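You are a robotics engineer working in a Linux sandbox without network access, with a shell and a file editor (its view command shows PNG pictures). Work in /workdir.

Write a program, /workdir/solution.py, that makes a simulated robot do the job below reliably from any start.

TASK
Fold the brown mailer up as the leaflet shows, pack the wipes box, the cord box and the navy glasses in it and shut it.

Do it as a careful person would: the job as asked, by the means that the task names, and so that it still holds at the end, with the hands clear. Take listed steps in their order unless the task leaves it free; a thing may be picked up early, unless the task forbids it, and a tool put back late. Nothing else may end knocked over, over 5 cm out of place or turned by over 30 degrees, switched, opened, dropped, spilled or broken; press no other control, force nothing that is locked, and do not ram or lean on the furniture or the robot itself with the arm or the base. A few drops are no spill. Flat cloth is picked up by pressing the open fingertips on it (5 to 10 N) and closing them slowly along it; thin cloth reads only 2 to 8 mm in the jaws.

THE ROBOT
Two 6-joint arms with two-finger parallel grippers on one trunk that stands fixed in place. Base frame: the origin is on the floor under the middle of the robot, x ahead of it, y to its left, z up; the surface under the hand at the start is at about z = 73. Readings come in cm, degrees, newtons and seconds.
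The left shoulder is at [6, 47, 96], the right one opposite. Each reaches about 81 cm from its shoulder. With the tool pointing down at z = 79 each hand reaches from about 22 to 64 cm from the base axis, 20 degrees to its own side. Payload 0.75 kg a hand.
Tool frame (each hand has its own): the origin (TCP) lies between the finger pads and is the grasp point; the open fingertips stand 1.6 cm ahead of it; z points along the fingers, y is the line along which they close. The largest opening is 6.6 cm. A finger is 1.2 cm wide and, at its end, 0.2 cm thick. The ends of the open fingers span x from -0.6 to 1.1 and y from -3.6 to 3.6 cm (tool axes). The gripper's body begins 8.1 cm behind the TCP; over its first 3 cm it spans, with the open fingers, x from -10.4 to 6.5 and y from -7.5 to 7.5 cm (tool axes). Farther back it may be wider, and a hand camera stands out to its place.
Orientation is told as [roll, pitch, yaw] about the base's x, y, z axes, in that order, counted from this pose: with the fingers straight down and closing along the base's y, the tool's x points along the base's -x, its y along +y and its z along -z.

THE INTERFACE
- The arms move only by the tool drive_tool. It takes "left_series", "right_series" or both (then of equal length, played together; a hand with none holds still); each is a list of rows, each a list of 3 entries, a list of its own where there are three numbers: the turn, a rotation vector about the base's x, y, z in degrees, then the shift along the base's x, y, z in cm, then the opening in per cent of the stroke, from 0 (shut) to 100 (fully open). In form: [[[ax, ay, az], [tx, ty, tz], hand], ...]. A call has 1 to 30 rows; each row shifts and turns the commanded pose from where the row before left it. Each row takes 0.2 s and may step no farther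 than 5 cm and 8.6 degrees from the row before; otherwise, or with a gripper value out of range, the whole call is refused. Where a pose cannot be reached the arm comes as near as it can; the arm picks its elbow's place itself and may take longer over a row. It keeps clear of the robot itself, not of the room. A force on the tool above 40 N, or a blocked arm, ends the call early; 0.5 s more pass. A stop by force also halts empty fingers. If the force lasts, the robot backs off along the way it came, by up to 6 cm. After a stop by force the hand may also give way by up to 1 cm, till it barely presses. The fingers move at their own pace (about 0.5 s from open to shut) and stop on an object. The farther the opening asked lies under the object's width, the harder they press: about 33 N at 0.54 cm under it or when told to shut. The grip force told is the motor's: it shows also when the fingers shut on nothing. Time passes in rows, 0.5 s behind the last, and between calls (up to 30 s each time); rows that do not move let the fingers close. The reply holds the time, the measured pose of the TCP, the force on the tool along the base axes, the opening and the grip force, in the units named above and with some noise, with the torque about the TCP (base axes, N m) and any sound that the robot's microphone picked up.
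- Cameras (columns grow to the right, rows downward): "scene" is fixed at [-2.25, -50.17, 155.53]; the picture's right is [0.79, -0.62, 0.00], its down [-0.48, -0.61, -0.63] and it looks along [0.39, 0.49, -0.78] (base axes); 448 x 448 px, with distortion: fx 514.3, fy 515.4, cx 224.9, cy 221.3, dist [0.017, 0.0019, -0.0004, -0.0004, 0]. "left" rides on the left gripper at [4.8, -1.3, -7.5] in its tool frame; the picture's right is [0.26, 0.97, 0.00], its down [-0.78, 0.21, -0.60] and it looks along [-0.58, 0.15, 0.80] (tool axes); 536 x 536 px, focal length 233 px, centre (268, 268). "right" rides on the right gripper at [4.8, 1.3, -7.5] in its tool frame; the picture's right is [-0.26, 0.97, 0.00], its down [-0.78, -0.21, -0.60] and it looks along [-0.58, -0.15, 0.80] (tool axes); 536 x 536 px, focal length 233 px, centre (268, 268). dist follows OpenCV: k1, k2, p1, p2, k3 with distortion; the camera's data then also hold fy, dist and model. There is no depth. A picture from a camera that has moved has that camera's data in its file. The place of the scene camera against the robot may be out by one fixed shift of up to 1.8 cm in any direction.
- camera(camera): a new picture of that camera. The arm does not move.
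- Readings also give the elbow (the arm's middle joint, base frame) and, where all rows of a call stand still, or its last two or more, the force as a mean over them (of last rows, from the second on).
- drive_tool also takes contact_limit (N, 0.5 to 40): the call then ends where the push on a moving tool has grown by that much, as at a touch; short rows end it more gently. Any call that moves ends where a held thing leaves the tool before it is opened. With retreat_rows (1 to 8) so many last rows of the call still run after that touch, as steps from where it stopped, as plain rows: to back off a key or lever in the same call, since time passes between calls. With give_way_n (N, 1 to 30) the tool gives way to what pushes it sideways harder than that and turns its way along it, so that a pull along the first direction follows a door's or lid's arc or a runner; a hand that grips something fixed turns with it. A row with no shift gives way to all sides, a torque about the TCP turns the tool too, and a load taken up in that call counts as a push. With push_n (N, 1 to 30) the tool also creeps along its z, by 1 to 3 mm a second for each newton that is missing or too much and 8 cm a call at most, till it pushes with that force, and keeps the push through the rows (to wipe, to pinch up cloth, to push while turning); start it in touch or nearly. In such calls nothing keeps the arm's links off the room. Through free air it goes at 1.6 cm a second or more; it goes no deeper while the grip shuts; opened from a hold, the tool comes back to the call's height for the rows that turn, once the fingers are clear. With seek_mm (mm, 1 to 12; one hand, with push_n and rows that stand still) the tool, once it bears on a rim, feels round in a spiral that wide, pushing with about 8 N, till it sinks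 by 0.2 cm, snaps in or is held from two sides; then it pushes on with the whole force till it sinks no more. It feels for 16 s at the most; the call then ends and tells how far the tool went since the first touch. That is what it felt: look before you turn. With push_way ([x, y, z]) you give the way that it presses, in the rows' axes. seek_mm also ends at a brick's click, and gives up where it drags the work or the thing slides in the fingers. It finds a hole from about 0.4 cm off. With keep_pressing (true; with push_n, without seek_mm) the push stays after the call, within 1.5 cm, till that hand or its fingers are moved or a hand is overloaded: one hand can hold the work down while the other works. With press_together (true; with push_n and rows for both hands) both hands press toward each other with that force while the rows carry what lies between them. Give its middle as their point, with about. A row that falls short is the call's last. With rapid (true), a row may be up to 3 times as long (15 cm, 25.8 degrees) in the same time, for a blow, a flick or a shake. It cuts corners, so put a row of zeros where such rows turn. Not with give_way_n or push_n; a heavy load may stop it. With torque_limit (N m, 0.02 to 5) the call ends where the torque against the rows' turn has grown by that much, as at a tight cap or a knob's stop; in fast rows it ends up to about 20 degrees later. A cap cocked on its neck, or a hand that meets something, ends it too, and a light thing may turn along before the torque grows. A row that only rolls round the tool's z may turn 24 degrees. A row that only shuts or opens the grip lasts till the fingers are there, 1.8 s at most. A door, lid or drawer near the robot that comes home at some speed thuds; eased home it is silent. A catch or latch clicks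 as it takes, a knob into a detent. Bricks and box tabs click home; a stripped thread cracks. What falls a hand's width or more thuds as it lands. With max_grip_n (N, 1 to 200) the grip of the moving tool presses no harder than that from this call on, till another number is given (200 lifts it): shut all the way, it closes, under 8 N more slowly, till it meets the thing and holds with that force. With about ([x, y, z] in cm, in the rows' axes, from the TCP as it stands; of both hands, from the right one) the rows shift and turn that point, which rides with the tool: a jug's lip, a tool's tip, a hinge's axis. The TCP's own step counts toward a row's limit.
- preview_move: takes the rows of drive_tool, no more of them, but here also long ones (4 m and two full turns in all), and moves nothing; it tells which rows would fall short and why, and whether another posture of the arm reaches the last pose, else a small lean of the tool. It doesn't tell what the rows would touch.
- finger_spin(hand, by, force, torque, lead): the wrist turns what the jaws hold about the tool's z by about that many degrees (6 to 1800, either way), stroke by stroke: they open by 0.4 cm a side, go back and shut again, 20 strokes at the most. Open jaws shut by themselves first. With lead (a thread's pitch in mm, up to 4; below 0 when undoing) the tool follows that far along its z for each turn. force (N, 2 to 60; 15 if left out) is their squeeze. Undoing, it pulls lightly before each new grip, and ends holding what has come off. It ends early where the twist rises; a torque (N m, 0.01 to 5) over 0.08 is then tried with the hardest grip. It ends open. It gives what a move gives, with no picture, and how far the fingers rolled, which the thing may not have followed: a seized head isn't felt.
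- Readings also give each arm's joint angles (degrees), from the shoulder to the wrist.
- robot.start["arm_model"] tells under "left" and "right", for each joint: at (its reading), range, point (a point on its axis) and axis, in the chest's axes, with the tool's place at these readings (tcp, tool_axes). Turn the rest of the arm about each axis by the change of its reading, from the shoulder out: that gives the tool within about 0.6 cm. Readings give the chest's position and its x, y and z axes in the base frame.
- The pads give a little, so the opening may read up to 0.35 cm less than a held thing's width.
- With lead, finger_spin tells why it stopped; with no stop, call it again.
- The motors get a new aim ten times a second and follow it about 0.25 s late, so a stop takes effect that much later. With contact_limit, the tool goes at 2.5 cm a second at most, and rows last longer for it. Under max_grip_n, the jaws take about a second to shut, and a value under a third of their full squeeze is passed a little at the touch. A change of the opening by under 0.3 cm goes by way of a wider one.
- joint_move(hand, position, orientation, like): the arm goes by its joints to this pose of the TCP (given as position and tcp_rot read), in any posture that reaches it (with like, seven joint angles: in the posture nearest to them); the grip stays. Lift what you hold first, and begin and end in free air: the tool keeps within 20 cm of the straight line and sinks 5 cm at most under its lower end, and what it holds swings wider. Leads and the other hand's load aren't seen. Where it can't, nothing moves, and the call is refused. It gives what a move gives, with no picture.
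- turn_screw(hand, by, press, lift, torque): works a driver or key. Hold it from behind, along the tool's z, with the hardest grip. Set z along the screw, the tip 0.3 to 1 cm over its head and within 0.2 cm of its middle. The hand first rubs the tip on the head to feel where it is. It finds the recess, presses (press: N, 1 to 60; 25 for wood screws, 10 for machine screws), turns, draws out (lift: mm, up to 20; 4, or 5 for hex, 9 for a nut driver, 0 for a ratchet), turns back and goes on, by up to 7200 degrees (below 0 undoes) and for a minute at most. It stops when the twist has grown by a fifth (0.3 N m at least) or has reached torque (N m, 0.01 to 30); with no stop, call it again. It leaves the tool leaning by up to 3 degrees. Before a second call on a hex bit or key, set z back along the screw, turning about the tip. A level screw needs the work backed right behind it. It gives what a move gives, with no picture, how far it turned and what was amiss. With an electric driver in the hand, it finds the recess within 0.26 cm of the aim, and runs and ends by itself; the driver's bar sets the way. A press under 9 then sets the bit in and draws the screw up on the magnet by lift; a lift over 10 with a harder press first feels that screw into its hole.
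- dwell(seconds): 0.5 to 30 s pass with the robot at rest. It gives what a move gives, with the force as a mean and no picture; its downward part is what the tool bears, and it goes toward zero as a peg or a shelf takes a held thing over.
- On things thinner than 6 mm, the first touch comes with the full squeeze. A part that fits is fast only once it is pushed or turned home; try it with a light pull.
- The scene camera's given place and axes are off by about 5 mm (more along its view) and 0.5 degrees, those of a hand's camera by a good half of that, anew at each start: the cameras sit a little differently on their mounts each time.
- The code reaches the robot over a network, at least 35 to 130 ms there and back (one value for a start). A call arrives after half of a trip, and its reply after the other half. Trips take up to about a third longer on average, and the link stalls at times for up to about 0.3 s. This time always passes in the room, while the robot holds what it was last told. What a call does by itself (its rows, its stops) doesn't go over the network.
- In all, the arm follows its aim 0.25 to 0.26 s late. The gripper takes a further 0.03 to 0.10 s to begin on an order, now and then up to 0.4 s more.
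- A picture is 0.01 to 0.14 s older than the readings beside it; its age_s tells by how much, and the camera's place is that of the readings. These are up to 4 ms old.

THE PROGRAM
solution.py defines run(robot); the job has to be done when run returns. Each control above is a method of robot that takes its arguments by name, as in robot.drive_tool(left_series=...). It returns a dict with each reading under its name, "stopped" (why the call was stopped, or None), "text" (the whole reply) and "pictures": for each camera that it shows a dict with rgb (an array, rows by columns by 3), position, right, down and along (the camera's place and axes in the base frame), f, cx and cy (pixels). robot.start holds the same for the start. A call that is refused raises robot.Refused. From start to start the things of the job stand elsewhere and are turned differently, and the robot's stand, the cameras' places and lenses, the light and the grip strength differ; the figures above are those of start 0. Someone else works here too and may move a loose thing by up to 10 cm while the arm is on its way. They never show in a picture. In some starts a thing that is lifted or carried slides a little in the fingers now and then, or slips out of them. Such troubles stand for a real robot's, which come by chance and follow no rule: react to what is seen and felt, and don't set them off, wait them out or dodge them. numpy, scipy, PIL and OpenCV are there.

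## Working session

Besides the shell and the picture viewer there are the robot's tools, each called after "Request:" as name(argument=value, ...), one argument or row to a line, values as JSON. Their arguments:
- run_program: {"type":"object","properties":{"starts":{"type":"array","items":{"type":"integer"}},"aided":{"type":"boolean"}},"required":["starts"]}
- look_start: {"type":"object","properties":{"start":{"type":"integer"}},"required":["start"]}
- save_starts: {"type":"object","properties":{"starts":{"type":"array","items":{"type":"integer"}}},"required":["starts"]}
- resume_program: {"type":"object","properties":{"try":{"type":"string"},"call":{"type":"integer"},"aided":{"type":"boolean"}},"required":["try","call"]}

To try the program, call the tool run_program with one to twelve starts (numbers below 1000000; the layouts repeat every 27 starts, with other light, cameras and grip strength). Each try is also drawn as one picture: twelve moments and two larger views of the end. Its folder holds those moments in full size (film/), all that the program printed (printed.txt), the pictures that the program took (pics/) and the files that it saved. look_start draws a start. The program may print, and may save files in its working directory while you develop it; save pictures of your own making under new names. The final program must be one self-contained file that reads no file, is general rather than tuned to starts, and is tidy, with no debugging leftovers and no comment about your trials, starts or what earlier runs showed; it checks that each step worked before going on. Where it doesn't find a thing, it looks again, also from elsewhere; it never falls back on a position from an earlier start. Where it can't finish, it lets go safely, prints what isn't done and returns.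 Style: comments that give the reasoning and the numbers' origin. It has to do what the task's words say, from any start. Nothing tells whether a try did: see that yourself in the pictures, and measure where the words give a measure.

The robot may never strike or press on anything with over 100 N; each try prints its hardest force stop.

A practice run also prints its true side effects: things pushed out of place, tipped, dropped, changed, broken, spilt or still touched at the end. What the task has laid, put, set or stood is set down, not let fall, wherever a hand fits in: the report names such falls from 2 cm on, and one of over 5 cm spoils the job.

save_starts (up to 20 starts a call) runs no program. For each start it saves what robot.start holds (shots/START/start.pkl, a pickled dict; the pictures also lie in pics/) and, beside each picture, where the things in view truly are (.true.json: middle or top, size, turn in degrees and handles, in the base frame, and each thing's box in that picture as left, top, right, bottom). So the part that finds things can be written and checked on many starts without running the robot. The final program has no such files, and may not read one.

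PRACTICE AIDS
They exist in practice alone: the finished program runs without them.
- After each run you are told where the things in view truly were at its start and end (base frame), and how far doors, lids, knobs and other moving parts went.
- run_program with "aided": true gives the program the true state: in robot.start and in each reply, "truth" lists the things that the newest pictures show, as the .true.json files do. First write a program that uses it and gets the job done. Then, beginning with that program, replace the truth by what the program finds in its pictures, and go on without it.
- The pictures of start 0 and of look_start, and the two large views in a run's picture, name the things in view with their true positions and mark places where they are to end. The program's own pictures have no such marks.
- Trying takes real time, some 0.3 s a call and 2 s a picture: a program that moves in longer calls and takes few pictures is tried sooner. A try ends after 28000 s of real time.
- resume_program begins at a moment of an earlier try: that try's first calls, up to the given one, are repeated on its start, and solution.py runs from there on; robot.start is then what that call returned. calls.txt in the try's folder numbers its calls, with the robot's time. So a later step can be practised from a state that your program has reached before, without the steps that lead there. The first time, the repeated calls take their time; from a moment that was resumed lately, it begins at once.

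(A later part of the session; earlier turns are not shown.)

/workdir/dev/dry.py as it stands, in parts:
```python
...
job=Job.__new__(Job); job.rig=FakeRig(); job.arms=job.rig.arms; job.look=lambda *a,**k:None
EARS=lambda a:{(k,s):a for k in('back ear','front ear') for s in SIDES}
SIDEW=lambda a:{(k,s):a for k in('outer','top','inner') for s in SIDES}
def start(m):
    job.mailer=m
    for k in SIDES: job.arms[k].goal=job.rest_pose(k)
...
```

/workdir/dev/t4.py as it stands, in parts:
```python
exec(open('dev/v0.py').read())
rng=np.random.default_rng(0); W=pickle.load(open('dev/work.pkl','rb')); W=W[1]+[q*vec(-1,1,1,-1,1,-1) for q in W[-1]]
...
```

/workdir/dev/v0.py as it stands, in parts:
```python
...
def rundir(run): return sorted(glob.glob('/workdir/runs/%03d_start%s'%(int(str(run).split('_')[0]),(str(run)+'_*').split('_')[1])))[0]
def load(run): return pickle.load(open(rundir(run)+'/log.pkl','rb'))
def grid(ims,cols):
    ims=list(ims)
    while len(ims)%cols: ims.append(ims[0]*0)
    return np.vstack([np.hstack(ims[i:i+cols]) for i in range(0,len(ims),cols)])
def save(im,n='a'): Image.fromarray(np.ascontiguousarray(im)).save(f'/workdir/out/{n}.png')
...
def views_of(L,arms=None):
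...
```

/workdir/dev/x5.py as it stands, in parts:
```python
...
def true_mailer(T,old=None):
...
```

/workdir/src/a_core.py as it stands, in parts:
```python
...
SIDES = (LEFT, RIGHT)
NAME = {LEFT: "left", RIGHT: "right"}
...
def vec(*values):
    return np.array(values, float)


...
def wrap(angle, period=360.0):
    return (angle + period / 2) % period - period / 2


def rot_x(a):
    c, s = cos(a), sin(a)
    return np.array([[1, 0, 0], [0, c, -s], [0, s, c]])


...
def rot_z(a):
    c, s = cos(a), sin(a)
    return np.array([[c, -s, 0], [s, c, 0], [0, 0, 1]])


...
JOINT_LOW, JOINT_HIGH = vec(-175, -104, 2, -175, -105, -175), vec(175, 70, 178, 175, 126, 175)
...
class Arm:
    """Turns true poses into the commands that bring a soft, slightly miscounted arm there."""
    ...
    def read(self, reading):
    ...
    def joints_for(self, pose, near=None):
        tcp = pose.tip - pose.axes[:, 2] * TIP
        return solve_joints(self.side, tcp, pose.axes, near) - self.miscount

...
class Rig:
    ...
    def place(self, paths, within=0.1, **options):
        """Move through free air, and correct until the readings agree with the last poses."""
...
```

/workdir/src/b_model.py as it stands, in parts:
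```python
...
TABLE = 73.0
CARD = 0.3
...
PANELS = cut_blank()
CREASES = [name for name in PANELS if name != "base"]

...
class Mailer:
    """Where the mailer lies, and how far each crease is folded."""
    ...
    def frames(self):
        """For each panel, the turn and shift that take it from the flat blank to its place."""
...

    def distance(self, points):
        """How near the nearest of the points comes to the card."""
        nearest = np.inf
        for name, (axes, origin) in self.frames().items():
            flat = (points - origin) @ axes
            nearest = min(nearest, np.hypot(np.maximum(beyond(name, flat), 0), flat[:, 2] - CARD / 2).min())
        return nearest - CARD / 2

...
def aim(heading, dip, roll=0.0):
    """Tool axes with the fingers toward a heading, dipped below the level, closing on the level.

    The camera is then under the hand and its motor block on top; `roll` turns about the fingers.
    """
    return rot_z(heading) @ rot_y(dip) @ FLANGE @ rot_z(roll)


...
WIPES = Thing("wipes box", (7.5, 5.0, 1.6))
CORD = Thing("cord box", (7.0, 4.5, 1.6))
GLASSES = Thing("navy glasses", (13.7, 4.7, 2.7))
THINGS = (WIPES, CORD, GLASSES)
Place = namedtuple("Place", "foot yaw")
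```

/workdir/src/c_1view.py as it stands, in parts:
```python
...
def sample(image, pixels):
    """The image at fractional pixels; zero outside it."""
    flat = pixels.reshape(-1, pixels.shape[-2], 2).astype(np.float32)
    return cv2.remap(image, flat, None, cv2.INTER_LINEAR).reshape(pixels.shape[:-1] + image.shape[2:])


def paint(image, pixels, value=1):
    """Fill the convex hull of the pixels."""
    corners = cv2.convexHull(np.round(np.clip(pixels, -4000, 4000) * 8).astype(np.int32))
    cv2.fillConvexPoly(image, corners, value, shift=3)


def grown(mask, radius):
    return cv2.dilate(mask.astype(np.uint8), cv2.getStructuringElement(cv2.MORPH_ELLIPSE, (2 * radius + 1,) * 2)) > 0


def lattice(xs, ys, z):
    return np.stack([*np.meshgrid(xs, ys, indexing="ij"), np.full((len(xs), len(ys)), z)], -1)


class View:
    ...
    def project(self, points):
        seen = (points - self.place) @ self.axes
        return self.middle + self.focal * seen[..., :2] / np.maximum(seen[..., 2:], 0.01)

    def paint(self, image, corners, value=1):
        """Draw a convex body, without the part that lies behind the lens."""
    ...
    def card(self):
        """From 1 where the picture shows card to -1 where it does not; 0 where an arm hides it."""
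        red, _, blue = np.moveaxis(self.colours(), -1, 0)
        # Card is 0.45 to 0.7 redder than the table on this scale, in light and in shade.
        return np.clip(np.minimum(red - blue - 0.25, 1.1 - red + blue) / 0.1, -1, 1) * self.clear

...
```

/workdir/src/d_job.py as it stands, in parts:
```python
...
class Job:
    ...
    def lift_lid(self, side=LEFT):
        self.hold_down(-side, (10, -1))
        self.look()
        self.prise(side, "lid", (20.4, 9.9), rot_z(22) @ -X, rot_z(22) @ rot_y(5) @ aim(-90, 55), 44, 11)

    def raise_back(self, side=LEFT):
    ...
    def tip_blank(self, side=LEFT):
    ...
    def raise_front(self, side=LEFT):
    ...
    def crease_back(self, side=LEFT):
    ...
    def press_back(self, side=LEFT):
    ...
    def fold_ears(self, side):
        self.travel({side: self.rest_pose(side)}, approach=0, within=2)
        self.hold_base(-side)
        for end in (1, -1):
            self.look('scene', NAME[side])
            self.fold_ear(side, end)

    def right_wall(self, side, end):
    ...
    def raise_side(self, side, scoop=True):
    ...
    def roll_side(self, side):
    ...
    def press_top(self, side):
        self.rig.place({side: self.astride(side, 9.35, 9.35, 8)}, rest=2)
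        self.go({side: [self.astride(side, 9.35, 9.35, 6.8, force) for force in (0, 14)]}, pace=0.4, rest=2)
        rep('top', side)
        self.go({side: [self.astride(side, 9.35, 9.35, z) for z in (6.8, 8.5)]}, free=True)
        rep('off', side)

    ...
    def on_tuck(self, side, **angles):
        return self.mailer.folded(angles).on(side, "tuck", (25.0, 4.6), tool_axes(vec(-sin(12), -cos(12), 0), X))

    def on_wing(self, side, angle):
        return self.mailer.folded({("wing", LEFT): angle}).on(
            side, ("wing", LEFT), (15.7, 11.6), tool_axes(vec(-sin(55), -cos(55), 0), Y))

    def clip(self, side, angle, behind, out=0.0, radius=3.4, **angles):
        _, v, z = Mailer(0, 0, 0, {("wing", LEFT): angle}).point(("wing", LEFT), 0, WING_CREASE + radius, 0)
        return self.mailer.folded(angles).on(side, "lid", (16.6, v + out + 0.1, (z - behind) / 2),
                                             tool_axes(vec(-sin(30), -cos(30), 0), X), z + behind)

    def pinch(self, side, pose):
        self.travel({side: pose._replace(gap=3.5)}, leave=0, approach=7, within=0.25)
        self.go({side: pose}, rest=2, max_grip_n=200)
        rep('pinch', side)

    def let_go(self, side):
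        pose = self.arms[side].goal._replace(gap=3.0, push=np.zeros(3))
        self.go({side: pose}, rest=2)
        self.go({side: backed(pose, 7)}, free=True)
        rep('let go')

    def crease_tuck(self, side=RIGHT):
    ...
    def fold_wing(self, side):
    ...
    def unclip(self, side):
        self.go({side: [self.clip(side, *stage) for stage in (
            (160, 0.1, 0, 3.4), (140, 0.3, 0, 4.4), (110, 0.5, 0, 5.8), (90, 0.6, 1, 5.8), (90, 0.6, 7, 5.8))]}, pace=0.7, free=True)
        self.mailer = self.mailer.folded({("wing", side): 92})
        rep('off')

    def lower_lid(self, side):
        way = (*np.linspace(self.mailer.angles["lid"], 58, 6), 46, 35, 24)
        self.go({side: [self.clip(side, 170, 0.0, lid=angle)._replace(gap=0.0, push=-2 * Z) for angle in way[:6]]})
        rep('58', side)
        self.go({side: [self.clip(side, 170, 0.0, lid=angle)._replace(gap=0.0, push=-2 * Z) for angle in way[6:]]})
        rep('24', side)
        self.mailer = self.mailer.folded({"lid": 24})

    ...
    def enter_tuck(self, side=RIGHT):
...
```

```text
truly, parts that move: brown mailer left lid wing turns from 90 (shut) to 0 (open) degrees: 0 at the start, 0 to 0 on the way, 0 at the end; brown mailer left back ear turns from 90 (shut) to 0 (open) degrees: 0 at the start, 0 to 0 on the way, 0 at the end; brown mailer lid turns from 90 (shut) to 0 (open) degrees: -0 at the start, -0 to -0 on the way, -0 at the end; brown mailer back wall turns from 90 (shut) to 0 (open) degrees: -0 at the start, -0 to -0 on the way, -0 at the end; brown mailer left outer wall turns from 90 (shut) to 0 (open) degrees: -0 at the start, -0 to -0 on the way, -0 at the end; brown mailer left wall top turns from 90 (shut) to 0 (open) degrees: -0 at the start, -0 to -0 on the way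, -0 at the end; brown mailer tuck flap turns from 90 (shut) to 0 (open) degrees: -0 at the start, -0 to -0 on the way, -0 at the end; navy glasses right temple turns from 88 (shut) to 0 (open) degrees: 87.6 at the start, 87.6 to 87.6 on the way, 87.6 at the end
cal 16 16 [0.38 0.21 0.19 0.22 0.57 0.3  0.31 0.21 0.64 0.25 0.68 0.49 0.65 0.36 0.65 0.32]
2.591346502304077 M[24.51  6.95] 0.2  M[24.71  6.8 ] -0.4 
[-0.98  0.07  0.1   3.52  1.    0.79] [-0.26 -0.21  0.04 -0.21 -0.24  0.52] [136.29 141.63 144.95]
[ 2.09  0.24 -0.47 -3.37 -0.82  1.44] [ 0.05 -0.16 -0.01  0.04  0.17  0.01] [131.24 129.89 131.88]
25 cal: | M[24.7, 6.8, 73.1] 0 t0

start 26: the program ran to its end; ended at 56 s after 36 calls; force stops 0; side effects: none; picture: runs/066_start26/film.png
truly, at the start (base frame, cm): brown mailer middle [33.1, -8.8, 73.1], turned -95.0 degrees; wipes box middle [58.1, -27.2, 73.8], turned -100.0 degrees; brown mailer inside top [33.5, -8.8, 73.3], turned -95.0 degrees; cord box middle [51.7, 14.1, 73.8], turned 41.0 degrees; navy glasses middle [41.6, -34.7, 74.3], turned 26.0 degrees; navy glasses right temple middle [40.8, -34.2, 73.8], turned to 87.6 degrees (shut 88.0, open 0.0); navy glasses left temple middle [41.6, -33.7, 73.2], turned to 85.0 degrees (shut 85.0, open 0.0); brown mailer right lid wing middle [48.5, -21.3, 73.1], turned to 0.0 degrees (shut 90.0, open 0.0); brown mailer right back ear middle [40.2, -21.2, 73.1], turned to 0.0 degrees (shut 90.0, open 0.0); brown mailer right inner wall middle [31.3, -28.6, 73.1], turned to -0.0 degrees (shut 90.0, open 0.0); blue tray middle [49.5, -55.0, 74.7], turned -90.0 degrees; brown mailer right wall top middle [31.6, -25.2, 73.1], turned to -0.0 degrees (shut 90.0, open 0.0); brown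 mailer right outer wall middle [31.9, -21.7, 73.1], turned to -0.0 degrees (shut 90.0, open 0.0); orange sunglasses middle [34.6, -54.9, 73.9], turned -87.0 degrees; brown mailer left front ear middle [26.1, 3.7, 73.1], turned to -0.0 degrees (shut 90.0, open 0.0); brown mailer lid middle [49.5, -10.3, 73.1], turned to -0.0 degrees (shut 90.0, open 0.0)
truly, at the end (base frame, cm): brown mailer middle [33.1, -8.8, 73.1], turned -95.0 degrees; wipes box middle [58.1, -27.2, 73.8], turned -100.0 degrees; brown mailer inside top [33.5, -8.8, 73.3], turned -95.0 degrees; cord box middle [51.7, 14.1, 73.8], turned 41.0 degrees; navy glasses middle [41.6, -34.7, 74.3], turned 26.0 degrees; navy glasses right temple middle [40.8, -34.2, 73.8], turned to 87.6 degrees (shut 88.0, open 0.0); navy glasses left temple middle [41.6, -33.7, 73.2], turned to 85.0 degrees (shut 85.0, open 0.0); brown mailer right inner wall middle [31.3, -28.6, 73.1], turned to -0.0 degrees (shut 90.0, open 0.0); brown mailer left lid wing middle [50.5, 0.6, 73.1], turned to 0.0 degrees (shut 90.0, open 0.0); brown mailer left back ear middle [42.4, 2.2, 73.1], turned to 0.0 degrees (shut 90.0, open 0.0); brown mailer right wall top middle [31.6, -25.2, 73.1], turned to -0.0 degrees (shut 90.0, open 0.0); brown mailer left inner wall middle [35.0, 11.0, 73.1], turned to -0.0 degrees (shut 90.0, open 0.0); brown mailer left wall top middle [34.7, 7.6, 73.1], turned to -0.0 degrees (shut 90.0, open 0.0); brown mailer right back ear middle [40.2, -21.2, 73.1], turned to 0.0 degrees (shut 90.0, open 0.0); brown mailer right outer wall middle [31.9, -21.7, 73.1], turned to -0.0 degrees (shut 90.0, open 0.0); brown mailer left outer wall middle [34.4, 4.2, 73.1], turned to -0.0 degrees (shut 90.0, open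 0.0)
truly, parts that move: navy glasses right temple turns from 88 (shut) to 0 (open) degrees: 87.6 at the start, 87.6 to 87.6 on the way, 87.6 at the end; navy glasses left temple turns from 85 (shut) to 0 (open) degrees: 85 at the start, 85 to 85 on the way, 85 at the end; brown mailer right lid wing turns from 90 (shut) to 0 (open) degrees: 0 at the start, 0 to 0 on the way, 0 at the end; brown mailer right back ear turns from 90 (shut) to 0 (open) degrees: 0 at the start, 0 to 0 on the way, 0 at the end; brown mailer right inner wall turns from 90 (shut) to 0 (open) degrees: -0 at the start, -0 to -0 on the way, -0 at the end; brown mailer right wall top turns from 90 (shut) to 0 (open) degrees: -0 at the start, -0 to -0 on the way, -0 at the end; brown mailer right outer wall turns from 90 (shut) to 0 (open) degrees: -0 at the start, -0 to -0 on the way, -0 at the end; brown mailer left front ear turns from 90 (shut) to 0 (open) degrees: -0 at the start, -0 to -0 on the way, -0 at the end
cal 16 16 [0.27 0.26 0.26 0.33 0.2  0.23 0.31 0.24 0.23 0.25 0.25 0.27 0.31 0.35 0.25 0.28]
2.95129656791687 M[32.58 -9.01] -6.0  M[33.14 -8.8 ] -5.4 
[-0.26 -0.06 -0.32 -1.59  0.11  2.48] [ 0.34 -0.12  0.01  0.14  0.05 -0.18] [153.34 166.43 176.4 ]
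[-0.93 -0.54  0.77  1.36  2.19  2.04] [-0.09  0.23  0.03  0.25  0.01 -0.44] [180.13 193.59 201.36]
25 cal: | M[33.1, -8.8, 73.1] -5 t0
```

```bash
cd /workdir; cat >> dev/v0.py <<'E'
def calibrated(run):
    L=load(run); S=pickle.load(open(rundir(run)+'/states.pkl','rb')); A,M,_=pickle.loads(S[min(S)])
    arms={k:Arm(k,L[0]) for k in SIDES}
    for k in SIDES:
        for n in('miscount','askew','grey'): setattr(arms[k],n,A[k][n])
    m=Mailer(0,0,0); m.__dict__.update(M); T={}
    for r in L[:40]: T.update({q['name']:q for q in r.get('truth') or []})
    t=true_mailer(T); R=rot_z(m.yaw-t.yaw)
    TP={th:Place(R@(vec(*T[th.name]['centre'][:2],73)-t.centre)+m.centre,T[th.name]['yaw']+m.yaw-t.yaw) for th in THINGS}
    return views_of(L,arms)[1],m,TP
S66=['66_%d'%s for s in (0,3,4,6,9,10,11,13,17,20,24,26)]
E
python3 - <<'E'
exec(open('dev/v0.py').read())
import warnings; warnings.simplefilter('ignore')
ims=[];cl=[]
for run in S66:
    V,m,TP=calibrated(run); P=lattice(np.arange(85,10,-.4),np.arange(60,-65,-.4),73); st=[]
    for v in V[:18]:
        px=v.project(P); im=sample(v.rgb/v.arm.grey.astype(np.float32)*150,px); im[sample(v.clear,px)<1]=np.nan; st.append(im)
    im=np.clip(np.nan_to_num(np.nanmedian(st,0)),0,255).astype(np.uint8); im[::25,::25]=(255,0,255); im[:,150]=(255,0,255); cv2.putText(im,run,(3,180),0,.5,(255,255,255)); ims.append(im)
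    v=V[-1]; p=TP[GLASSES]; cl.append(np.clip(sample(v.rgb/v.arm.grey.astype(np.float32)*150,v.project(lattice(np.linspace(-4,4,139),np.linspace(-9,9,313),2.2)@rot_z(p.yaw-90).T+p.foot)),0,255).astype(np.uint8))
save(np.vstack([grid(ims,4),grid(cl,4)]))
E
```

```text
(no output)
```

View /workdir/out/a.png

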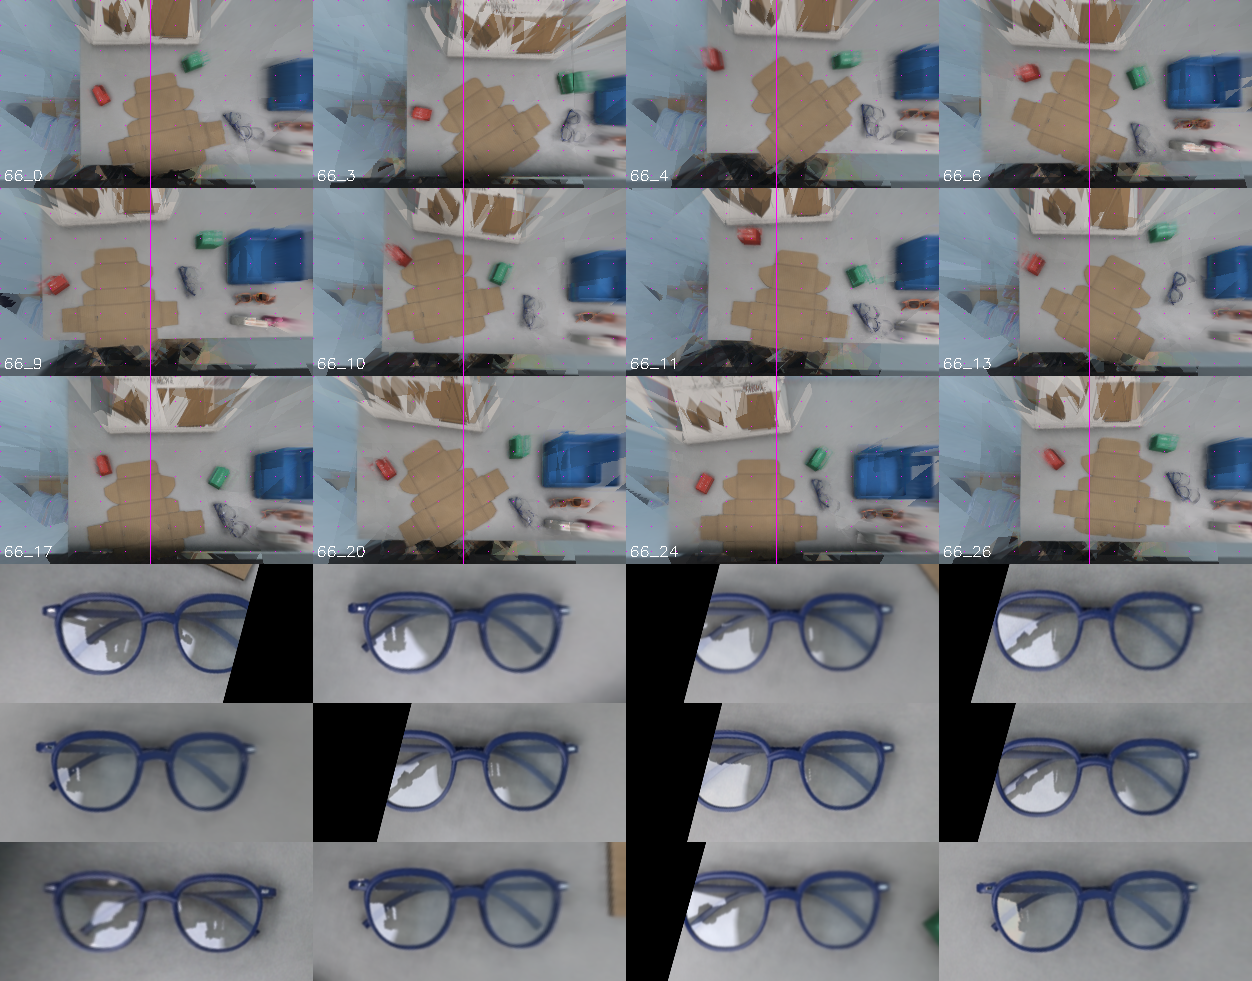

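```bash
cd /workdir && cat > src/c_3things.py <<'E'


# ---------------------------------------------------------------- finding the things

def corners_of(thing, place, margin=0.0):
    half = vec(*thing.size[:2]) / 2 + margin
    return np.array(list(itertools.product(*zip(-half, half), (0, thing.size[2])))) @ rot_z(place.yaw).T + place.foot


def likeness(view, thing):
    """From 0 to 1, how much each pixel has the thing's colour and not that of the tray, the tin or the card."""
    red, green, blue = np.moveaxis(view.colours(), -1, 0)
    tests = {WIPES: (green - red - 0.15, green - blue),
             CORD: (red - green - 0.33, 0.3 - abs(green - blue)),
             GLASSES: (blue - green - 0.15, 0.35 - abs(green - red), -red - 0.2)}[thing]
    return np.clip(np.min(tests, 0) / 0.12, 0, 1)


def stencil_of(thing, yaw, slant, cell, half):
    """The thing as it shows on a level plane through its top, from a camera at that slant."""
    def cells(points):
        return ((points[:, :2] - points[:, 2:] * slant) / cell + half)[:, ::-1]

    shape = np.zeros((2 * half + 1,) * 2, np.uint8)
    if thing is GLASSES:
        # Half of the front, from the bridge round one rim, with the hinge on the way.
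        line = np.array([(0, 0.9), (0.9, 0.8), (1.5, 1.7), (2.6, 2.1), (4.2, 2.05), (5.5, 1.4), (6.5, 1.3), (5.6, 1.2), (5.8, 0.2),
                         (5.3, -1.3), (4.4, -2.05), (3.3, -2.25), (2.2, -1.85), (1.3, -0.8), (0.9, 0.8)])
        lines = [cells(np.c_[line * (sign, 1), 0 * line[:, 0]] @ rot_z(yaw).T) for sign in SIDES]
        cv2.polylines(shape, [np.round(part * 8).astype(np.int32) for part in lines], False, 1, 2, shift=3)
    else:
        paint(shape, cells(corners_of(thing, Place(-thing.size[2] * Z, yaw))))
    around = grown(shape, 5) & (shape == 0)
    return np.float32(shape / shape.sum() - around / around.sum())


def spot_thing(view, thing):
    """How well the thing is seen in a picture (above 0.5 leaves no doubt), and its place."""
    cell, half, height = 0.2, 42, 2.2 if thing is GLASSES else thing.size[2]
    xs, ys = np.arange(6, 84, cell), np.arange(-66, 54, cell)
    points = lattice(xs, ys, TABLE + height)
    slants = (view.place - points)[..., :2] / (view.place[2] - TABLE - height)
    seen = sample(likeness(view, thing) * view.clear, view.project(points)) * (np.linalg.norm(slants, axis=2) < 1.5)
    _, _, blobs, middles = cv2.connectedComponentsWithStats(grown(seen > 0.5, 4).astype(np.uint8))
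    best = 0.0, None
    for area, (column, row) in zip(blobs[1:, 4] * cell ** 2, middles[1:].astype(int)):
        top, left = row - half - 15, column - half - 15
        if not 30 < area < 250 or min(top, left) < 0 or row + half >= len(xs) or column + half >= len(ys):
            continue
        patch = seen[top:row + half + 16, left:column + half + 16]
        for yaw in range(0, 360 if thing is GLASSES else 180, 2):
            stencil = stencil_of(thing, yaw, slants[row, column], cell, half)
            _, score, _, (j, i) = cv2.minMaxLoc(cv2.matchTemplate(patch, stencil, cv2.TM_CCORR))
            if score > best[0]:
                best = score, Place(vec(xs[top + i + half], ys[left + j + half], TABLE), yaw)
    return best


class Ground:
    """A map of the table top, half a centimetre to the cell."""
    CELL = 0.5
    XS, YS = np.arange(10, 80, CELL), np.arange(-60, 55, CELL)

    def __init__(self, views, mailer, places):
        points = lattice(self.XS, self.YS, TABLE)
        bare = shown = 0
        for view in views:
            pixels = view.project(points)
            colours, clear = sample(view.colours(), pixels), sample(view.clear, pixels) > 0.99
            grey = clear & (np.ptp(colours, axis=2) < 0.13)
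            if grey.any():
                bare = bare + (grey & (abs(colours[..., 1] - np.median(colours[grey, 1]) + 0.2) < 0.45))
                shown = shown + clear
        bare = (bare >= 0.5 * shown) & (shown >= 2)
        own = self.cover(mailer.corners()) | self.cover([corners_of(*item, 2.0) for item in places.items()])
        # The table's top is convex, so it is the hull of its wide bare patches.
        self.table = np.zeros(bare.shape, np.uint8)
        paint(self.table, np.argwhere(grown(~grown(~bare, 5), 5))[:, ::-1])
        self.table = self.table > 0
        self.clutter = grown(~grown(~self.table | bare | grown(own, 3), 2), 2)

    def cover(self, bodies):
        """The cells under convex bodies."""
        mask = np.zeros((len(self.XS), len(self.YS)), np.uint8)
        for corners in bodies:
            paint(mask, (corners[:, 1::-1] - (self.YS[0], self.XS[0])) / self.CELL)
        return mask > 0
E
python3 - <<'E'
s=open('/workdir/src/b_model.py').read()
s=s.replace('''    def distance(self, points):''','''    def corners(self):
        """For each panel, the corners of both its faces."""
        return [SLABS[name] @ axes.T + origin for name, (axes, origin) in self.frames().items()]

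    def distance(self, points):''')
s=s.replace('''CREASES = [name''','''SLABS = {name: np.array([(*corner, z) for corner in panel.outline for z in (0, CARD)]) for name, panel in PANELS.items()}
CREASES = [name''')
open('/workdir/src/b_model.py','w').write(s)
E
cat > dev/t5.py <<'E'
exec(open('dev/v0.py').read())
import time
ims=[]; R={th:[] for th in THINGS}; t=time.time()
for run in S66:
    V,m,TP=calibrated(run)
    for i,v in enumerate(V):
        for th in THINGS:
            sc,p=spot_thing(v,th)
            if p: R[th].append((sc,*((p.foot-TP[th].foot)@rot_z(TP[th].yaw))[:2],wrap(p.yaw-TP[th].yaw,360 if th is GLASSES else 180),i,int(run[3:])))
    g=Ground(V[:18],m,TP); im=np.zeros(g.table.shape+(3,),np.uint8); im[g.table]=150; im[g.clutter]=(255,0,0); im[g.cover(m.corners())]=(200,160,90); im[g.cover([corners_of(*x) for x in TP.items()])]=(0,200,0); ims.append(im[::-1,::-1])
save(grid(ims,4)); print(time.time()-t)
for th,r in R.items():
    r=np.array(r); e=np.hypot(r[:,1],r[:,2]); print(th.name,'worst wrong score',r[e>3,0].max(initial=0),'best per start in survey',np.array([r[(r[:,5]==s)&(r[:,4]<16),0].max(initial=0) for s in sorted(set(r[:,5]))]))
    for lo,hi in((.3,.4),(.4,.5),(.5,.6),(.6,.7),(.7,1)):
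        k=(r[:,0]>lo)&(r[:,0]<=hi)
        if k.any(): print('  ',lo,k.sum(),np.median(r[k,1:4],0),np.percentile(abs(r[k,1:4]),90,0),abs(r[k,1:4]).max(0))
E
python3 dev/t5.py
```

```text
46.97555088996887
wipes box worst wrong score 0.46365082263946533 best per start in survey [0.87 0.78 0.83 0.84 0.78 0.85 0.84 0.   0.83 0.86 0.83 0.8 ]
   0.3 9 [ -1.54   0.22 -11.28] [ 3.15  3.16 83.21] [ 3.2   3.84 83.8 ]
   0.4 3 [1.17 0.09 4.85] [ 2.8   1.1  50.47] [ 3.21  1.34 56.66]
   0.5 4 [0.34 0.26 5.23] [ 1.36  1.02 65.83] [ 1.39  1.31 89.06]
   0.6 5 [ 0.04 -0.06 -2.59] [ 0.75  0.31 33.41] [ 0.96  0.31 51.03]
   0.7 45 [-0.03 -0.11 -0.39] [0.41 0.25 3.74] [ 0.69  0.45 11.69]
cord box worst wrong score 0.10416010022163391 best per start in survey [0.77 0.74 0.74 0.77 0.77 0.62 0.85 0.73 0.77 0.72 0.75 0.76]
   0.3 4 [ 0.33  0.34 25.21] [ 1.05  1.38 72.03] [ 1.26  1.41 85.85]
   0.4 4 [-0.91  0.88 34.61] [ 1.81  1.59 72.9 ] [ 1.89  1.88 83.31]
   0.5 10 [ 0.02 -0.05  1.35] [ 1.22  0.43 61.2 ] [ 1.63  0.82 74.61]
   0.6 13 [-0.12 -0.04 -0.2 ] [ 0.39  0.35 11.81] [ 0.45  0.88 17.72]
   0.7 41 [-0.    0.01  1.66] [0.31 0.2  3.85] [0.55 0.28 5.8 ]
navy glasses worst wrong score 0.2895522117614746 best per start in survey [0.49 0.34 0.31 0.48 0.47 0.42 0.5  0.41 0.41 0.48 0.45 0.42]
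   0.3 40 [-0.09  0.08  0.22] [0.28 0.37 2.62] [0.58 0.66 4.15]
   0.4 29 [-0.13  0.11 -0.03] [0.27 0.39 3.52] [0.39 0.52 4.8 ]
   0.5 1 [0.1  0.21 0.8 ] [0.1  0.21 0.8 ] [0.1  0.21 0.8 ]
```

View /workdir/out/a.png

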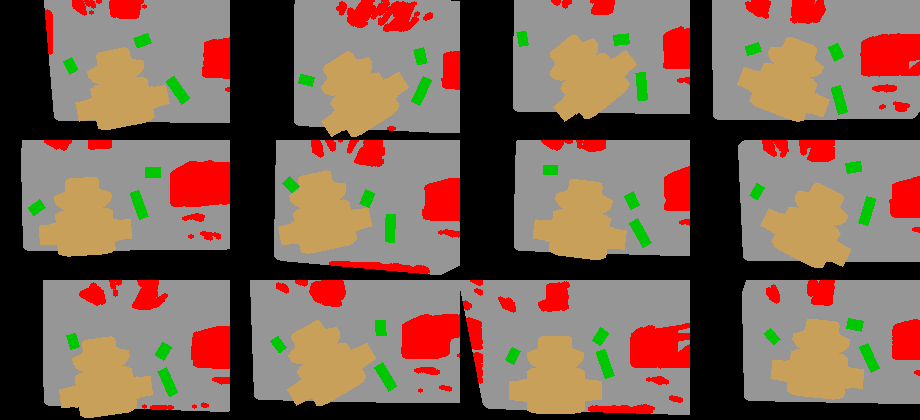

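```bash
cd /workdir && cat > dev/t6.py <<'E'
exec(open('dev/v0.py').read())
from scipy.optimize import minimize
D=[]
for run in S66:
    V,m,TP=calibrated(run)
    for v in V:
        p=TP[GLASSES]; d=v.place-p.foot
        if np.linalg.norm(d)<36 and np.hypot(*d[:2])<1.1*d[2] and sample(v.clear,v.project(corners_of(GLASSES,p))).mean()>.7: D.append((v,p,cv2.GaussianBlur(likeness(v,GLASSES)*np.clip(-v.colours()[...,1],0,1)*v.clear,(0,0),1.2)))
print(len(D))
line=np.array([(0,0.9),(0.9,0.8),(1.5,1.7),(2.6,2.1),(4.2,2.05),(5.5,1.4),(6.5,1.3),(5.6,1.2),(5.8,0.2),(5.3,-1.3),(4.4,-2.05),(3.3,-2.25),(2.2,-1.85),(1.3,-0.8),(0.9,0.8)])
L=np.vstack([np.linspace(a,b,4,endpoint=False) for a,b in zip(line,line[1:])]); L=np.vstack([L,L*(-1,1)])
def pts(x): return np.c_[L[:,0]*x[0]+x[1],L[:,1]*x[2]+x[3],x[4]+x[5]*L[:,0]+x[6]*L[:,1]+x[7]*(L[:,0]**2-16)/16]
f=lambda x:-np.mean([sample(s,v.project(pts(x)@rot_z(p.yaw).T+p.foot)).mean() for v,p,s in D])
x0=vec(1,0,1,0,2.2,0,0,0); r=minimize(f,x0,method='Nelder-Mead',options=dict(initial_simplex=np.vstack([x0,x0+np.diag([.03,.2,.05,.2,.3,.05,.1,.2])]),maxfev=900)); print(f(x0),r.fun,r.x); x=r.x
G=lattice(np.arange(-8,8,.02),np.arange(-3.5,3.5,.02),0); G[...,2]=x[4]+x[5]*G[...,0]+x[6]*G[...,1]+x[7]*(G[...,0]**2-16)/16
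im=np.mean([sample(s,v.project(G@rot_z(p.yaw).T+p.foot)) for v,p,s in D],0); im=np.dstack([(255-im/im.max()*255).astype(np.uint8)]*3)
for q in pts(x): cv2.circle(im,(int((q[1]+3.5)*50),int((q[0]+8)*50)),2,(255,0,0),-1)
save(im.transpose(1,0,2)[::-1])
E
python3 dev/t6.py
```

```text
40
-0.37699634 -0.49084481596946716 [ 1.02  0.06  1.04  0.07  1.73 -0.07 -0.01 -0.31]
```

View /workdir/out/a.png

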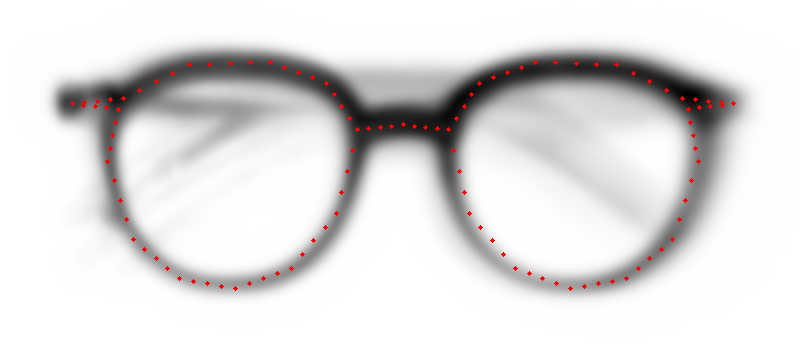

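```bash
cd /workdir && python3 - <<'E'
s=open('src/c_3things.py').read()
a=s.index("        # Half of the front"); b=s.index("    else:\n        paint(shape")
s=s[:a]+'''        # Half of the front, from the bridge round one rim and its hinge. It is arched and lies aslant.
        line = np.array([(0, 1.1), (0.9, 1.0), (1.5, 1.85), (2.6, 2.25), (4.2, 2.2), (5.7, 1.5), (6.7, 1.45), (5.9, 1.3),
                         (5.9, 0.2), (5.4, -1.3), (4.5, -2.05), (3.4, -2.25), (2.25, -1.85), (1.3, -0.75), (0.9, 1.0)])
        x, y = np.vstack([line[::-1] * (-1, 1), line]).T
        frame = cells(np.c_[x, y, -0.07 * x - 0.02 * x ** 2] @ rot_z(yaw).T)
        cv2.polylines(shape, [np.round(frame * 8).astype(np.int32)], False, 255, 1, cv2.LINE_AA, 3)
'''+s[b:]
s=s.replace("around = grown(shape, 5) & (shape == 0)","around = grown(shape, 5) & ~grown(shape, 1)")
s=s.replace("2.2 if thing is GLASSES","2.05 if thing is GLASSES")
s=s.replace('''    return best


class Ground''','''    score, place = best
    if place and thing is not GLASSES and sample(view.clear, view.project(corners_of(thing, place))).mean() < 0.85:
        return 0.0, None
    return best if score > (0.36 if thing is GLASSES else 0.62) else (0.0, None)


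class Ground''').replace('"""How well the thing is seen in a picture (above 0.5 leaves no doubt), and its place."""','"""How well the thing is seen in a picture, and its place; (0, None) if it is not clearly seen."""')
s=s.replace('''        paint(self.table, np.argwhere(grown(~grown(~bare, 5), 5))[:, ::-1])
''','''        _, patches = cv2.connectedComponents(grown(~grown(~bare, 4), 4).astype(np.uint8))
        beside = np.setdiff1d(patches[grown(own, 2) & (points[..., 0] > mailer.centre[0])], 0)
        paint(self.table, np.argwhere(np.isin(patches, beside) | self.cover(mailer.corners()[2:5]))[:, ::-1])
''').replace("the hull of its wide bare patches.","the hull of the wide bare patches round the blank.")
open('src/c_3things.py','w').write(s)
E
python3 dev/t5.py
cat > /tmp/seq.py <<'E'
def M(x,**a):
    A={}
    for k,v in a.items(): A.update(EARS(v) if k=='ears' else SIDEW(v) if k=='sides' else {(n,s):w for s in SIDES for n,w in zip(('outer','top','inner'),v)} if k=='strip' else {('wing',s):v for s in SIDES} if k=='wings' else {k:v})
    start(Mailer(x,Y0,0,A))
LO={}
def mv(paths,**k):
    for k,p in paths.items():
        for q in ([p] if isinstance(p,Pose) else p):
            a=job.arms[k]; a.goal=q; j=a.joints_for(q); t=np.r_[j-JOINT_LOW,JOINT_HIGH-j,j[2]-14,j[4]-14]
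            if t.min()<LO.get(TAG,(3,))[0]: LO[TAG]=(round(t.min()),NAME[k][0]+'123456123456ew'[t.argmin()])
    return True
job.rig.move=job.rig.place=mv; rep=lambda *a:0
for Y0 in (-7,-4,0,4,7):
    LO={}
    for TAG,c in dict(lift="M(32);job.lift_lid()",rback="M(32,back=8);job.raise_back()",tip="M(38,back=35);job.tip_blank()",front="M(38,back=35,front=15);job.raise_front()",cback="M(38,back=35);job.crease_back()",pback="M(38,back=64);job.press_back()",
      ears="M(38,back=90,front=90);job.fold_ears(1);job.fold_ears(-1)",walls="M(38,back=75,front=75);[job.right_wall(k,e) for k in SIDES for e in SIDES]",
      prise="M(38);[(job.prise(k,('inner',1),(-2.3,22.95),-Y,rot_x(-10)@aim(0,84),52,8),job.raise_side(k)) for k in SIDES]",roll="M(38,strip=(45,35,15));[(job.roll_side(k),job.press_top(k)) for k in SIDES]",
      tuck="M(37,back=90,lid=-12);job.crease_tuck();job.fold_wing(1); job.unclip(1); job.pinch(1,job.on_tuck(1)); job.let_go(-1); job.pinch(-1,job.on_wing(-1,0)); job.fold_wing(-1);job.let_go(1); job.lower_lid(-1); job.unclip(-1)",shut="M(37,back=90,lid=22,tuck=55);job.enter_tuck()").items(): exec(c)
    print(Y0,LO)
E
python3 dev/dry.py "$(cat /tmp/seq.py)"
```

```text
45.36988139152527
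wipes box worst wrong score 0.0 best per start in survey [0.88 0.78 0.83 0.84 0.79 0.85 0.84 0.84 0.87 0.83 0.  ]
   0.6 1 [-0.39 -0.06 -2.85] [0.39 0.06 2.85] [0.39 0.06 2.85]
   0.7 42 [-0.03 -0.11 -1.09] [0.41 0.25 5.41] [ 0.57  0.52 13.69]
cord box worst wrong score 0.0 best per start in survey [0.77 0.74 0.75 0.77 0.77 0.63 0.85 0.73 0.77 0.72 0.75 0.77]
   0.6 5 [ 0.05 -0.04  3.31] [ 0.14  0.39 11.16] [ 0.16  0.5  15.03]
   0.7 39 [-0.    0.01  1.85] [0.28 0.22 4.83] [0.55 0.3  7.71]
navy glasses worst wrong score 0.0 best per start in survey [0.65 0.59 0.45 0.59 0.64 0.56 0.69 0.57 0.52 0.64 0.55 0.56]
   0.3 8 [-0.12 -0.09 -0.05] [0.19 0.26 2.11] [0.2  0.43 2.29]
   0.4 30 [-0.01 -0.06 -0.03] [0.2  0.19 1.87] [0.31 0.43 3.94]
   0.5 32 [-0.01 -0.07  0.1 ] [0.19 0.19 1.57] [0.27 0.23 1.94]
   0.6 9 [ 0.01 -0.02  0.15] [0.13 0.08 0.8 ] [0.15 0.12 0.8 ]
-7 {'lift': (-10, 'lw'), 'tip': (2, 'l2'), 'cback': (2, 'l2'), 'ears': (0, 'rw'), 'shut': (2, 'rw')}
-4 {'lift': (-8, 'lw'), 'ears': (2, 'rw')}
0 {'lift': (-4, 'lw')}
4 {'lift': (0, 'lw'), 'ears': (2, 'lw')}
7 {'lift': (3, 'lw'), 'front': (1, 'lw'), 'ears': (0, 'lw')}
```

```bash
cd /workdir && sed -i 's/around = grown(shape, 5) & ~grown(shape, 1)/around = grown(shape, 5) \& (shape == 0)/' src/c_3things.py; f(){ echo "== $1"; grep -v '^  #' runs/0$1_start5/printed.txt | sed -E 's/ p\[[^]]*\] e\[[^]]*\]//g; s/ g[0-9.]+//g; s/M\[([0-9.]+), ([-0-9.]+), [0-9.]+\]/\1,\2/' | cut -c1-${2:-110}; }; f 19; f 20; f 40; f 41;  f 44 130; f 53 150; cat dev/e32.py dev/e33.py | cut -c1-220 | head -30
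```

```text
== 19
6 touch: l F[-4. 3. 10.] | 33.8,1.3 3 t0
7 up: l F[9. 1. 1.] | 33.6,1.2 4 t0 llw=7 l=38
8 off: | 33.6,1.2 4 t0 l=12
9 look: | 33.6,1.2 4 t0 l=12
15 peg15: l F[ 2. 1. -3.] | 34.0,1.2 2 t0 bw=6 l=21
16 peg: l F[ 4. 1. -4.] | 34.0,1.1 2 t0 bw=59 l=31
17 peg off: | 34.1,1.1 2 t0 bw=23 l=15
18 look: | 34.1,1.1 2 t0 bw=23 l=15
23 look: | 37.7,0.8 1 t0 rwt=1
32 tipped: l F[ 4. -0. -1.] r F[-1. -4. 24.] | 36.8,0.7 1 t34 bw=61 fw=34 low=3 l=28 row=3 tf=1
33 off: | 37.7,0.8 1 t9 bw=28 fw=9 low=2 l=16 row=2 rwt=1 tf=1
34 look: | 37.7,0.8 1 t9 bw=28 fw=9 low=2 l=16 row=2 rwt=1 tf=1
43 50: l F[-5. 2. -0.] | 37.6,0.5 2 t0 bw=24 fw=52 l=14 rwt=1
44 95: l F[-5. 3. -1.] | 37.6,0.5 2 t0 bw=24 fw=99 l=14 rwt=1
45 off: | 37.6,0.5 2 t0 bw=24 fw=48 l=14 rwt=1
46 look: | 37.6,0.5 2 t0 bw=24 fw=48 l=14 rwt=1
55 115: l F[ 3. -1. -0.] r F[-0. 0. 26.] | 37.5,0.6 2 t1 l=27 riw=2 rwt=-1 tf=1
56 152: l F[-4. 6. 13.] r F[-0. 1. 26.] | 37.6,0.6 2 t0 bw=138 fw=48 lbe=-3 l=17 rbe=-3 riw=1 rwt=-1
57 170: l F[5. 0. 6.] r F[-0. 0. 26.] | 34.8,0.7 11 t0 bw=135 lbe=-2 l=16 rbe=-2 riw=1 rwt=-1
58 off: | 34.3,0.7 12 t0 llw=1 l=17 rbe=-1 riw=2 rwt=-1 tf=1
59 look: | 34.3,0.7 12 t0 llw=1 l=17 rbe=-1 riw=2 rwt=-1 tf=1
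59 ABORT back only 24.0: l F[ 2. -2. -1.] r F[-1. -0. 28.] | 34.3,0.7 12 t0 llw=1 l=17 rbe=-1 riw=2 rwt=-1 tf=
== 20
44 135: l F[-4. 1. 3.] | 37.7,0.6 1 t0 bw=24 fw=132 l=14 rwt=1
45 off: | 37.7,0.6 1 t0 bw=24 fw=66 l=14 rwt=1
46 135 hard: l F[-4. -3. 8.] | 37.7,0.6 1 t0 bw=24 fw=142 lfe=-14 l=14 rfe=-14
47 off: | 37.7,0.6 1 t0 bw=24 fw=78 l=14 rwt=1
50 look {'front': 78, 'back': 24, 'lid': 14}: | 37.7,0.6 1 t0 bw=24 fw=78 l=14
60 146: l F[ 2. -1. 6.] r F[-1. 1. 27.] | 37.8,0.9 1 t0 fw=78 l=30 rbe=-1 riw=2 tf=5
61 off: | 37.8,0.9 1 t0 bw=67 fw=78 l=16 rbe=-1 riw=2 tf=2
64 look {'front': 78, 'back': 67, 'lid': 16}: | 37.8,0.9 1 t0 rbe=-1 riw=2 rwt=-1 tf=2
74 90: l F[ 1. 0. -1.] | 38.0,0.7 0 t0 bw=66 fw=78 lbe=43 rbe=-1 rwt=-1
75 140: l F[-1. 1. 1.] | 38.0,0.7 0 t0 bw=66 fw=78 lbe=43 l=16 rbe=-1 rwt=-1
76 160: l F[-1. 2. 2.] | 38.0,0.7 0 t0 bw=66 fw=78 lbe=43 l=16 rbe=-1 rwt=-1
77 off: | 38.0,0.7 0 t0 bw=66 fw=78 lbe=43 rbe=-1 rwt=-1
83 90: l F[-2. 4. 1.] | 38.0,0.7 0 t0 bw=66 fw=85 lbe=43 lfe=84 rbe=-1 rwt=-1
84 140: l F[0. 2. 1.] | 38.0,0.7 0 t0 bw=66 fw=66 lbe=43 lfe=140 rbe=-1 rwt=-1
85 160: l F[ 2. -1. 2.] | 38.0,0.7 0 t0 bw=66 fw=63 lbe=43 lfe=163 rbe=-1 rwt=-1
86 off: | 38.0,0.7 0 t0 bw=66 fw=63 lbe=43 lfe=83 rbe=-1 rwt=-1
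89 look {'front': 63, 'back': 66, 'lid': 16, 'back ear1': 43, 'front ear1': 83}: | 38.0,0.7 0 t0 bw=66 fw=63 l
89 ABORT ('back ear', 1) only 42.9: l F[ 1. -1. -2.] r F[ 1. -2. 25.] | 38.0,0.7 0 t0 bw=66 fw=63 lfe=83 rbe=-
== 40
55 148: l F[-7. 4. 16.] | 37.7,0.6 1 t0 bw=24 fw=145 lfe=-21 l=14 rfe=-21
56 off: | 37.7,0.6 1 t0 bw=24 fw=81 lfe=-8 l=14 rfe=-8
57 154: l F[-8. 4. 19.] | 37.7,0.6 1 t0 bw=24 fw=150 lfe=-38 l=14 rfe=-38
58 off: | 37.7,0.6 1 t0 bw=24 fw=84 lfe=-20 l=14 rfe=-20
59 160: l F[-7. 4. 22.] | 37.7,0.6 1 t0 bw=24 fw=160 lfe=-74 l=14 rfe=-74
60 off: | 37.7,0.6 1 t0 bw=24 fw=88 lfe=-35 l=14 rfe=-35
61 166: l F[-10. 8. 30.] | 37.7,0.6 1 t0 bw=24 fw=162 lfe=-79 l=14 rfe=-79
62 off: | 37.7,0.6 1 t0 bw=24 fw=92 lfe=-39 l=14 rfe=-39
== 41
73 140: l F[ 1. -1. 2.] r F[-1. -1. 27.] | 37.8,0.8 1 t0 fw=92 lfe=-39 l=26 rbe=-1 riw=2 tf=1
74 off: | 37.8,0.8 1 t0 bw=64 fw=92 l=16 rbe=-1 riw=1 tf=1
75 look: | 37.8,0.8 1 t0 fw=92 l=16 rbe=-1 riw=1 tf=1
78 160: l F[ 7. 3. 33.] | 37.5,0.8 2 t0 bw=143 fw=91 lbe=-11 l=9 rbe=-11 riw=1
80 lid: l F[ 6. 0. 25.] r F[-2. -3. -4.] | 37.3,0.9 1 t0 bw=151 fw=80 lbe=-37 lfe=-39 l=-45 rbe=-37
81 lid off: l F[ 6. 1. 21.] | 37.3,0.9 1 t0 bw=156 fw=80 lbe=-55 lfe=-39 l=-18
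82 off: l F[-2. 2. 1.] | 36.9,1.1 5 t0 bw=89 lbe=-28 llw=2 l=-16
85 look: | 36.9,1.1 5 t0 bw=89 lbe=-28 llw=2 l=-16 rfe=-38
== 44
121 90: l F[-2. 3. 1.] | 36.9,1.0 5 t0 bw=70 fw=89 lbe=78 lfe=92 rbe=77 rfe=84
122 160: l F[1. 1. 1.] | 36.9,1.0 5 t0 bw=70 fw=74 lbe=78 lfe=166 rbe=77 rfe=84
123 off: | 36.9,1.0 5 t0 bw=70 fw=74 lbe=78 lfe=84 rbe=77 rfe=84
127 pushed: l F[-5. 1. -3.] | 36.9,1.0 5 t0 bw=70 fw=93 lbe=78 lfe=84 rbe=77 rfe=84
128 off: | 36.9,1.0 5 t0 bw=70 fw=92 lbe=78 lfe=84 rbe=77 rfe=84
130 pushed: l F[ 4. -1. -3.] | 36.9,1.0 5 t0 bw=93 fw=92 lbe=78 lfe=84 llw=1 l=-16 rbe=77 rfe=84
131 off: | 36.9,1.0 4 t0 bw=81 fw=92 lbe=78 lfe=84 llw=3 l=-16 rbe=77 rfe=84
136 M[36.88 1. ] 4.0 front=92 back=80 lid=-16 beL=78 feL=84 beR=77 feR=84: | 36.9,1.0 4 t0 bw=80 fw=92 lbe=78 lfe=84 llw=1 l=-16 r
138 touch: l F[ 2. -0. 12.] | 36.9,1.0 4 t0 bw=80 fw=92 lbe=78 lfe=84 l=-16 rbe=77 rfe=84
139 up: l F[-1. 2. 1.] | 36.9,1.0 5 t0 bw=80 fw=92 lbe=78 lfe=84 llw=1 rbe=77 rfe=84
140 off: | 36.9,1.0 5 t0 bw=80 fw=92 lbe=78 lfe=84 l=-16 rbe=77 rfe=84
147 65: l F[-1. 3. 0.] | 36.9,1.0 4 t0 bw=80 fw=92 lbe=78 lfe=84 llw=1 l=-16 rbe=77 rfe=84
148 off: l F[ 2. -0. -1.] | 36.9,1.0 4 t0 bw=80 fw=92 lbe=78 llw=1 l=-16 rbe=77 rfe=84
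149 M[36.86 1. ] 4.3 front=92 back=80 lid=-16 beL=78 feL=84 beR=77 feR=84: | 36.9,1.0 4 t0 bw=80 fw=92 lbe=78 llw=1 l=-16 rbe=77 r
== 53
247 50: r F[-2. -3. 1.] | 36.0,1.3 4 t0 bw=87 fw=88 lbe=89 lfe=89 liw=102 low=90 lwt=78 rfe=89 riw=15 row=84 rwt=56
248 5.5: r F[-2. -2. 3.] | 36.1,1.3 4 t0 bw=87 lbe=89 lfe=89 liw=102 low=90 lwt=78 rbe=90 rfe=90 riw=24 row=90 rwt=96
249 1.3: r F[-1. 0. 2.] | 36.1,1.3 4 t0 bw=87 lbe=89 lfe=89 liw=102 low=90 lwt=78 rbe=89 rfe=89 riw=56 row=89 rwt=98
250 pinched: r F[ 3. 11. -5.] | 36.0,1.2 4 t0 bw=87 lbe=89 lfe=89 liw=102 low=90 lwt=78 rbe=90 rfe=90 riw=110 row=90 rwt=70
251 slid: r F[-5. -4. 15.] | 36.0,1.2 4 t0 bw=87 lbe=89 lfe=89 liw=102 low=90 lwt=78 rbe=90 rfe=90 riw=98 row=90 rwt=82
253 open: r F[ 1. 2. -2.] | 36.0,1.2 4 t0 bw=87 lbe=89 lfe=89 liw=102 low=90 lwt=78 rbe=89 rfe=89 riw=97 row=90 rwt=82
259 top: r F[-3. -1. 14.] | 36.0,1.2 4 t0 bw=87 lbe=89 lfe=89 liw=102 low=90 lwt=78 rbe=90 rfe=90 riw=88 row=90 rwt=91
260 off: r F[ 1. 2. -0.] | 36.0,1.2 4 t0 bw=87 fw=88 lbe=89 lfe=89 liw=102 low=90 lwt=78 rfe=89 riw=88 row=90 rwt=91
267 M[35.6 1.9] 4.8 front=88 back=87 lid=-16 beL=89 feL=89 oL=90 tL=78 iL=102 beR=77 feR=89 oR=90 tR=91 iR=88: | 35.6,1.9 5 t0 lbe=89 lfe=89 liw=102 l
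def main(robot):
    self=job=setup5(robot); job.look(); side=-1
    job.roll_side(side); job.look('left'); job.press_top(side)
    job.look('left')
    self.go({1:raised(self.arms[1].goal,8)},free=True)
    self.travel({s:self.rest_pose(s) for s in SIDES},leave=0,approach=0,within=2)
    job.look('left','right','scene'); rep(show(job.mailer))
def main(robot):
    self=job=setup5(robot); job.look()
    for f in (job.enter_wings,job.enter_tuck):
        f(); job.look('left','right','scene'); rep(show(job.mailer))
        if job.mailer.angles['lid']<25: return
```

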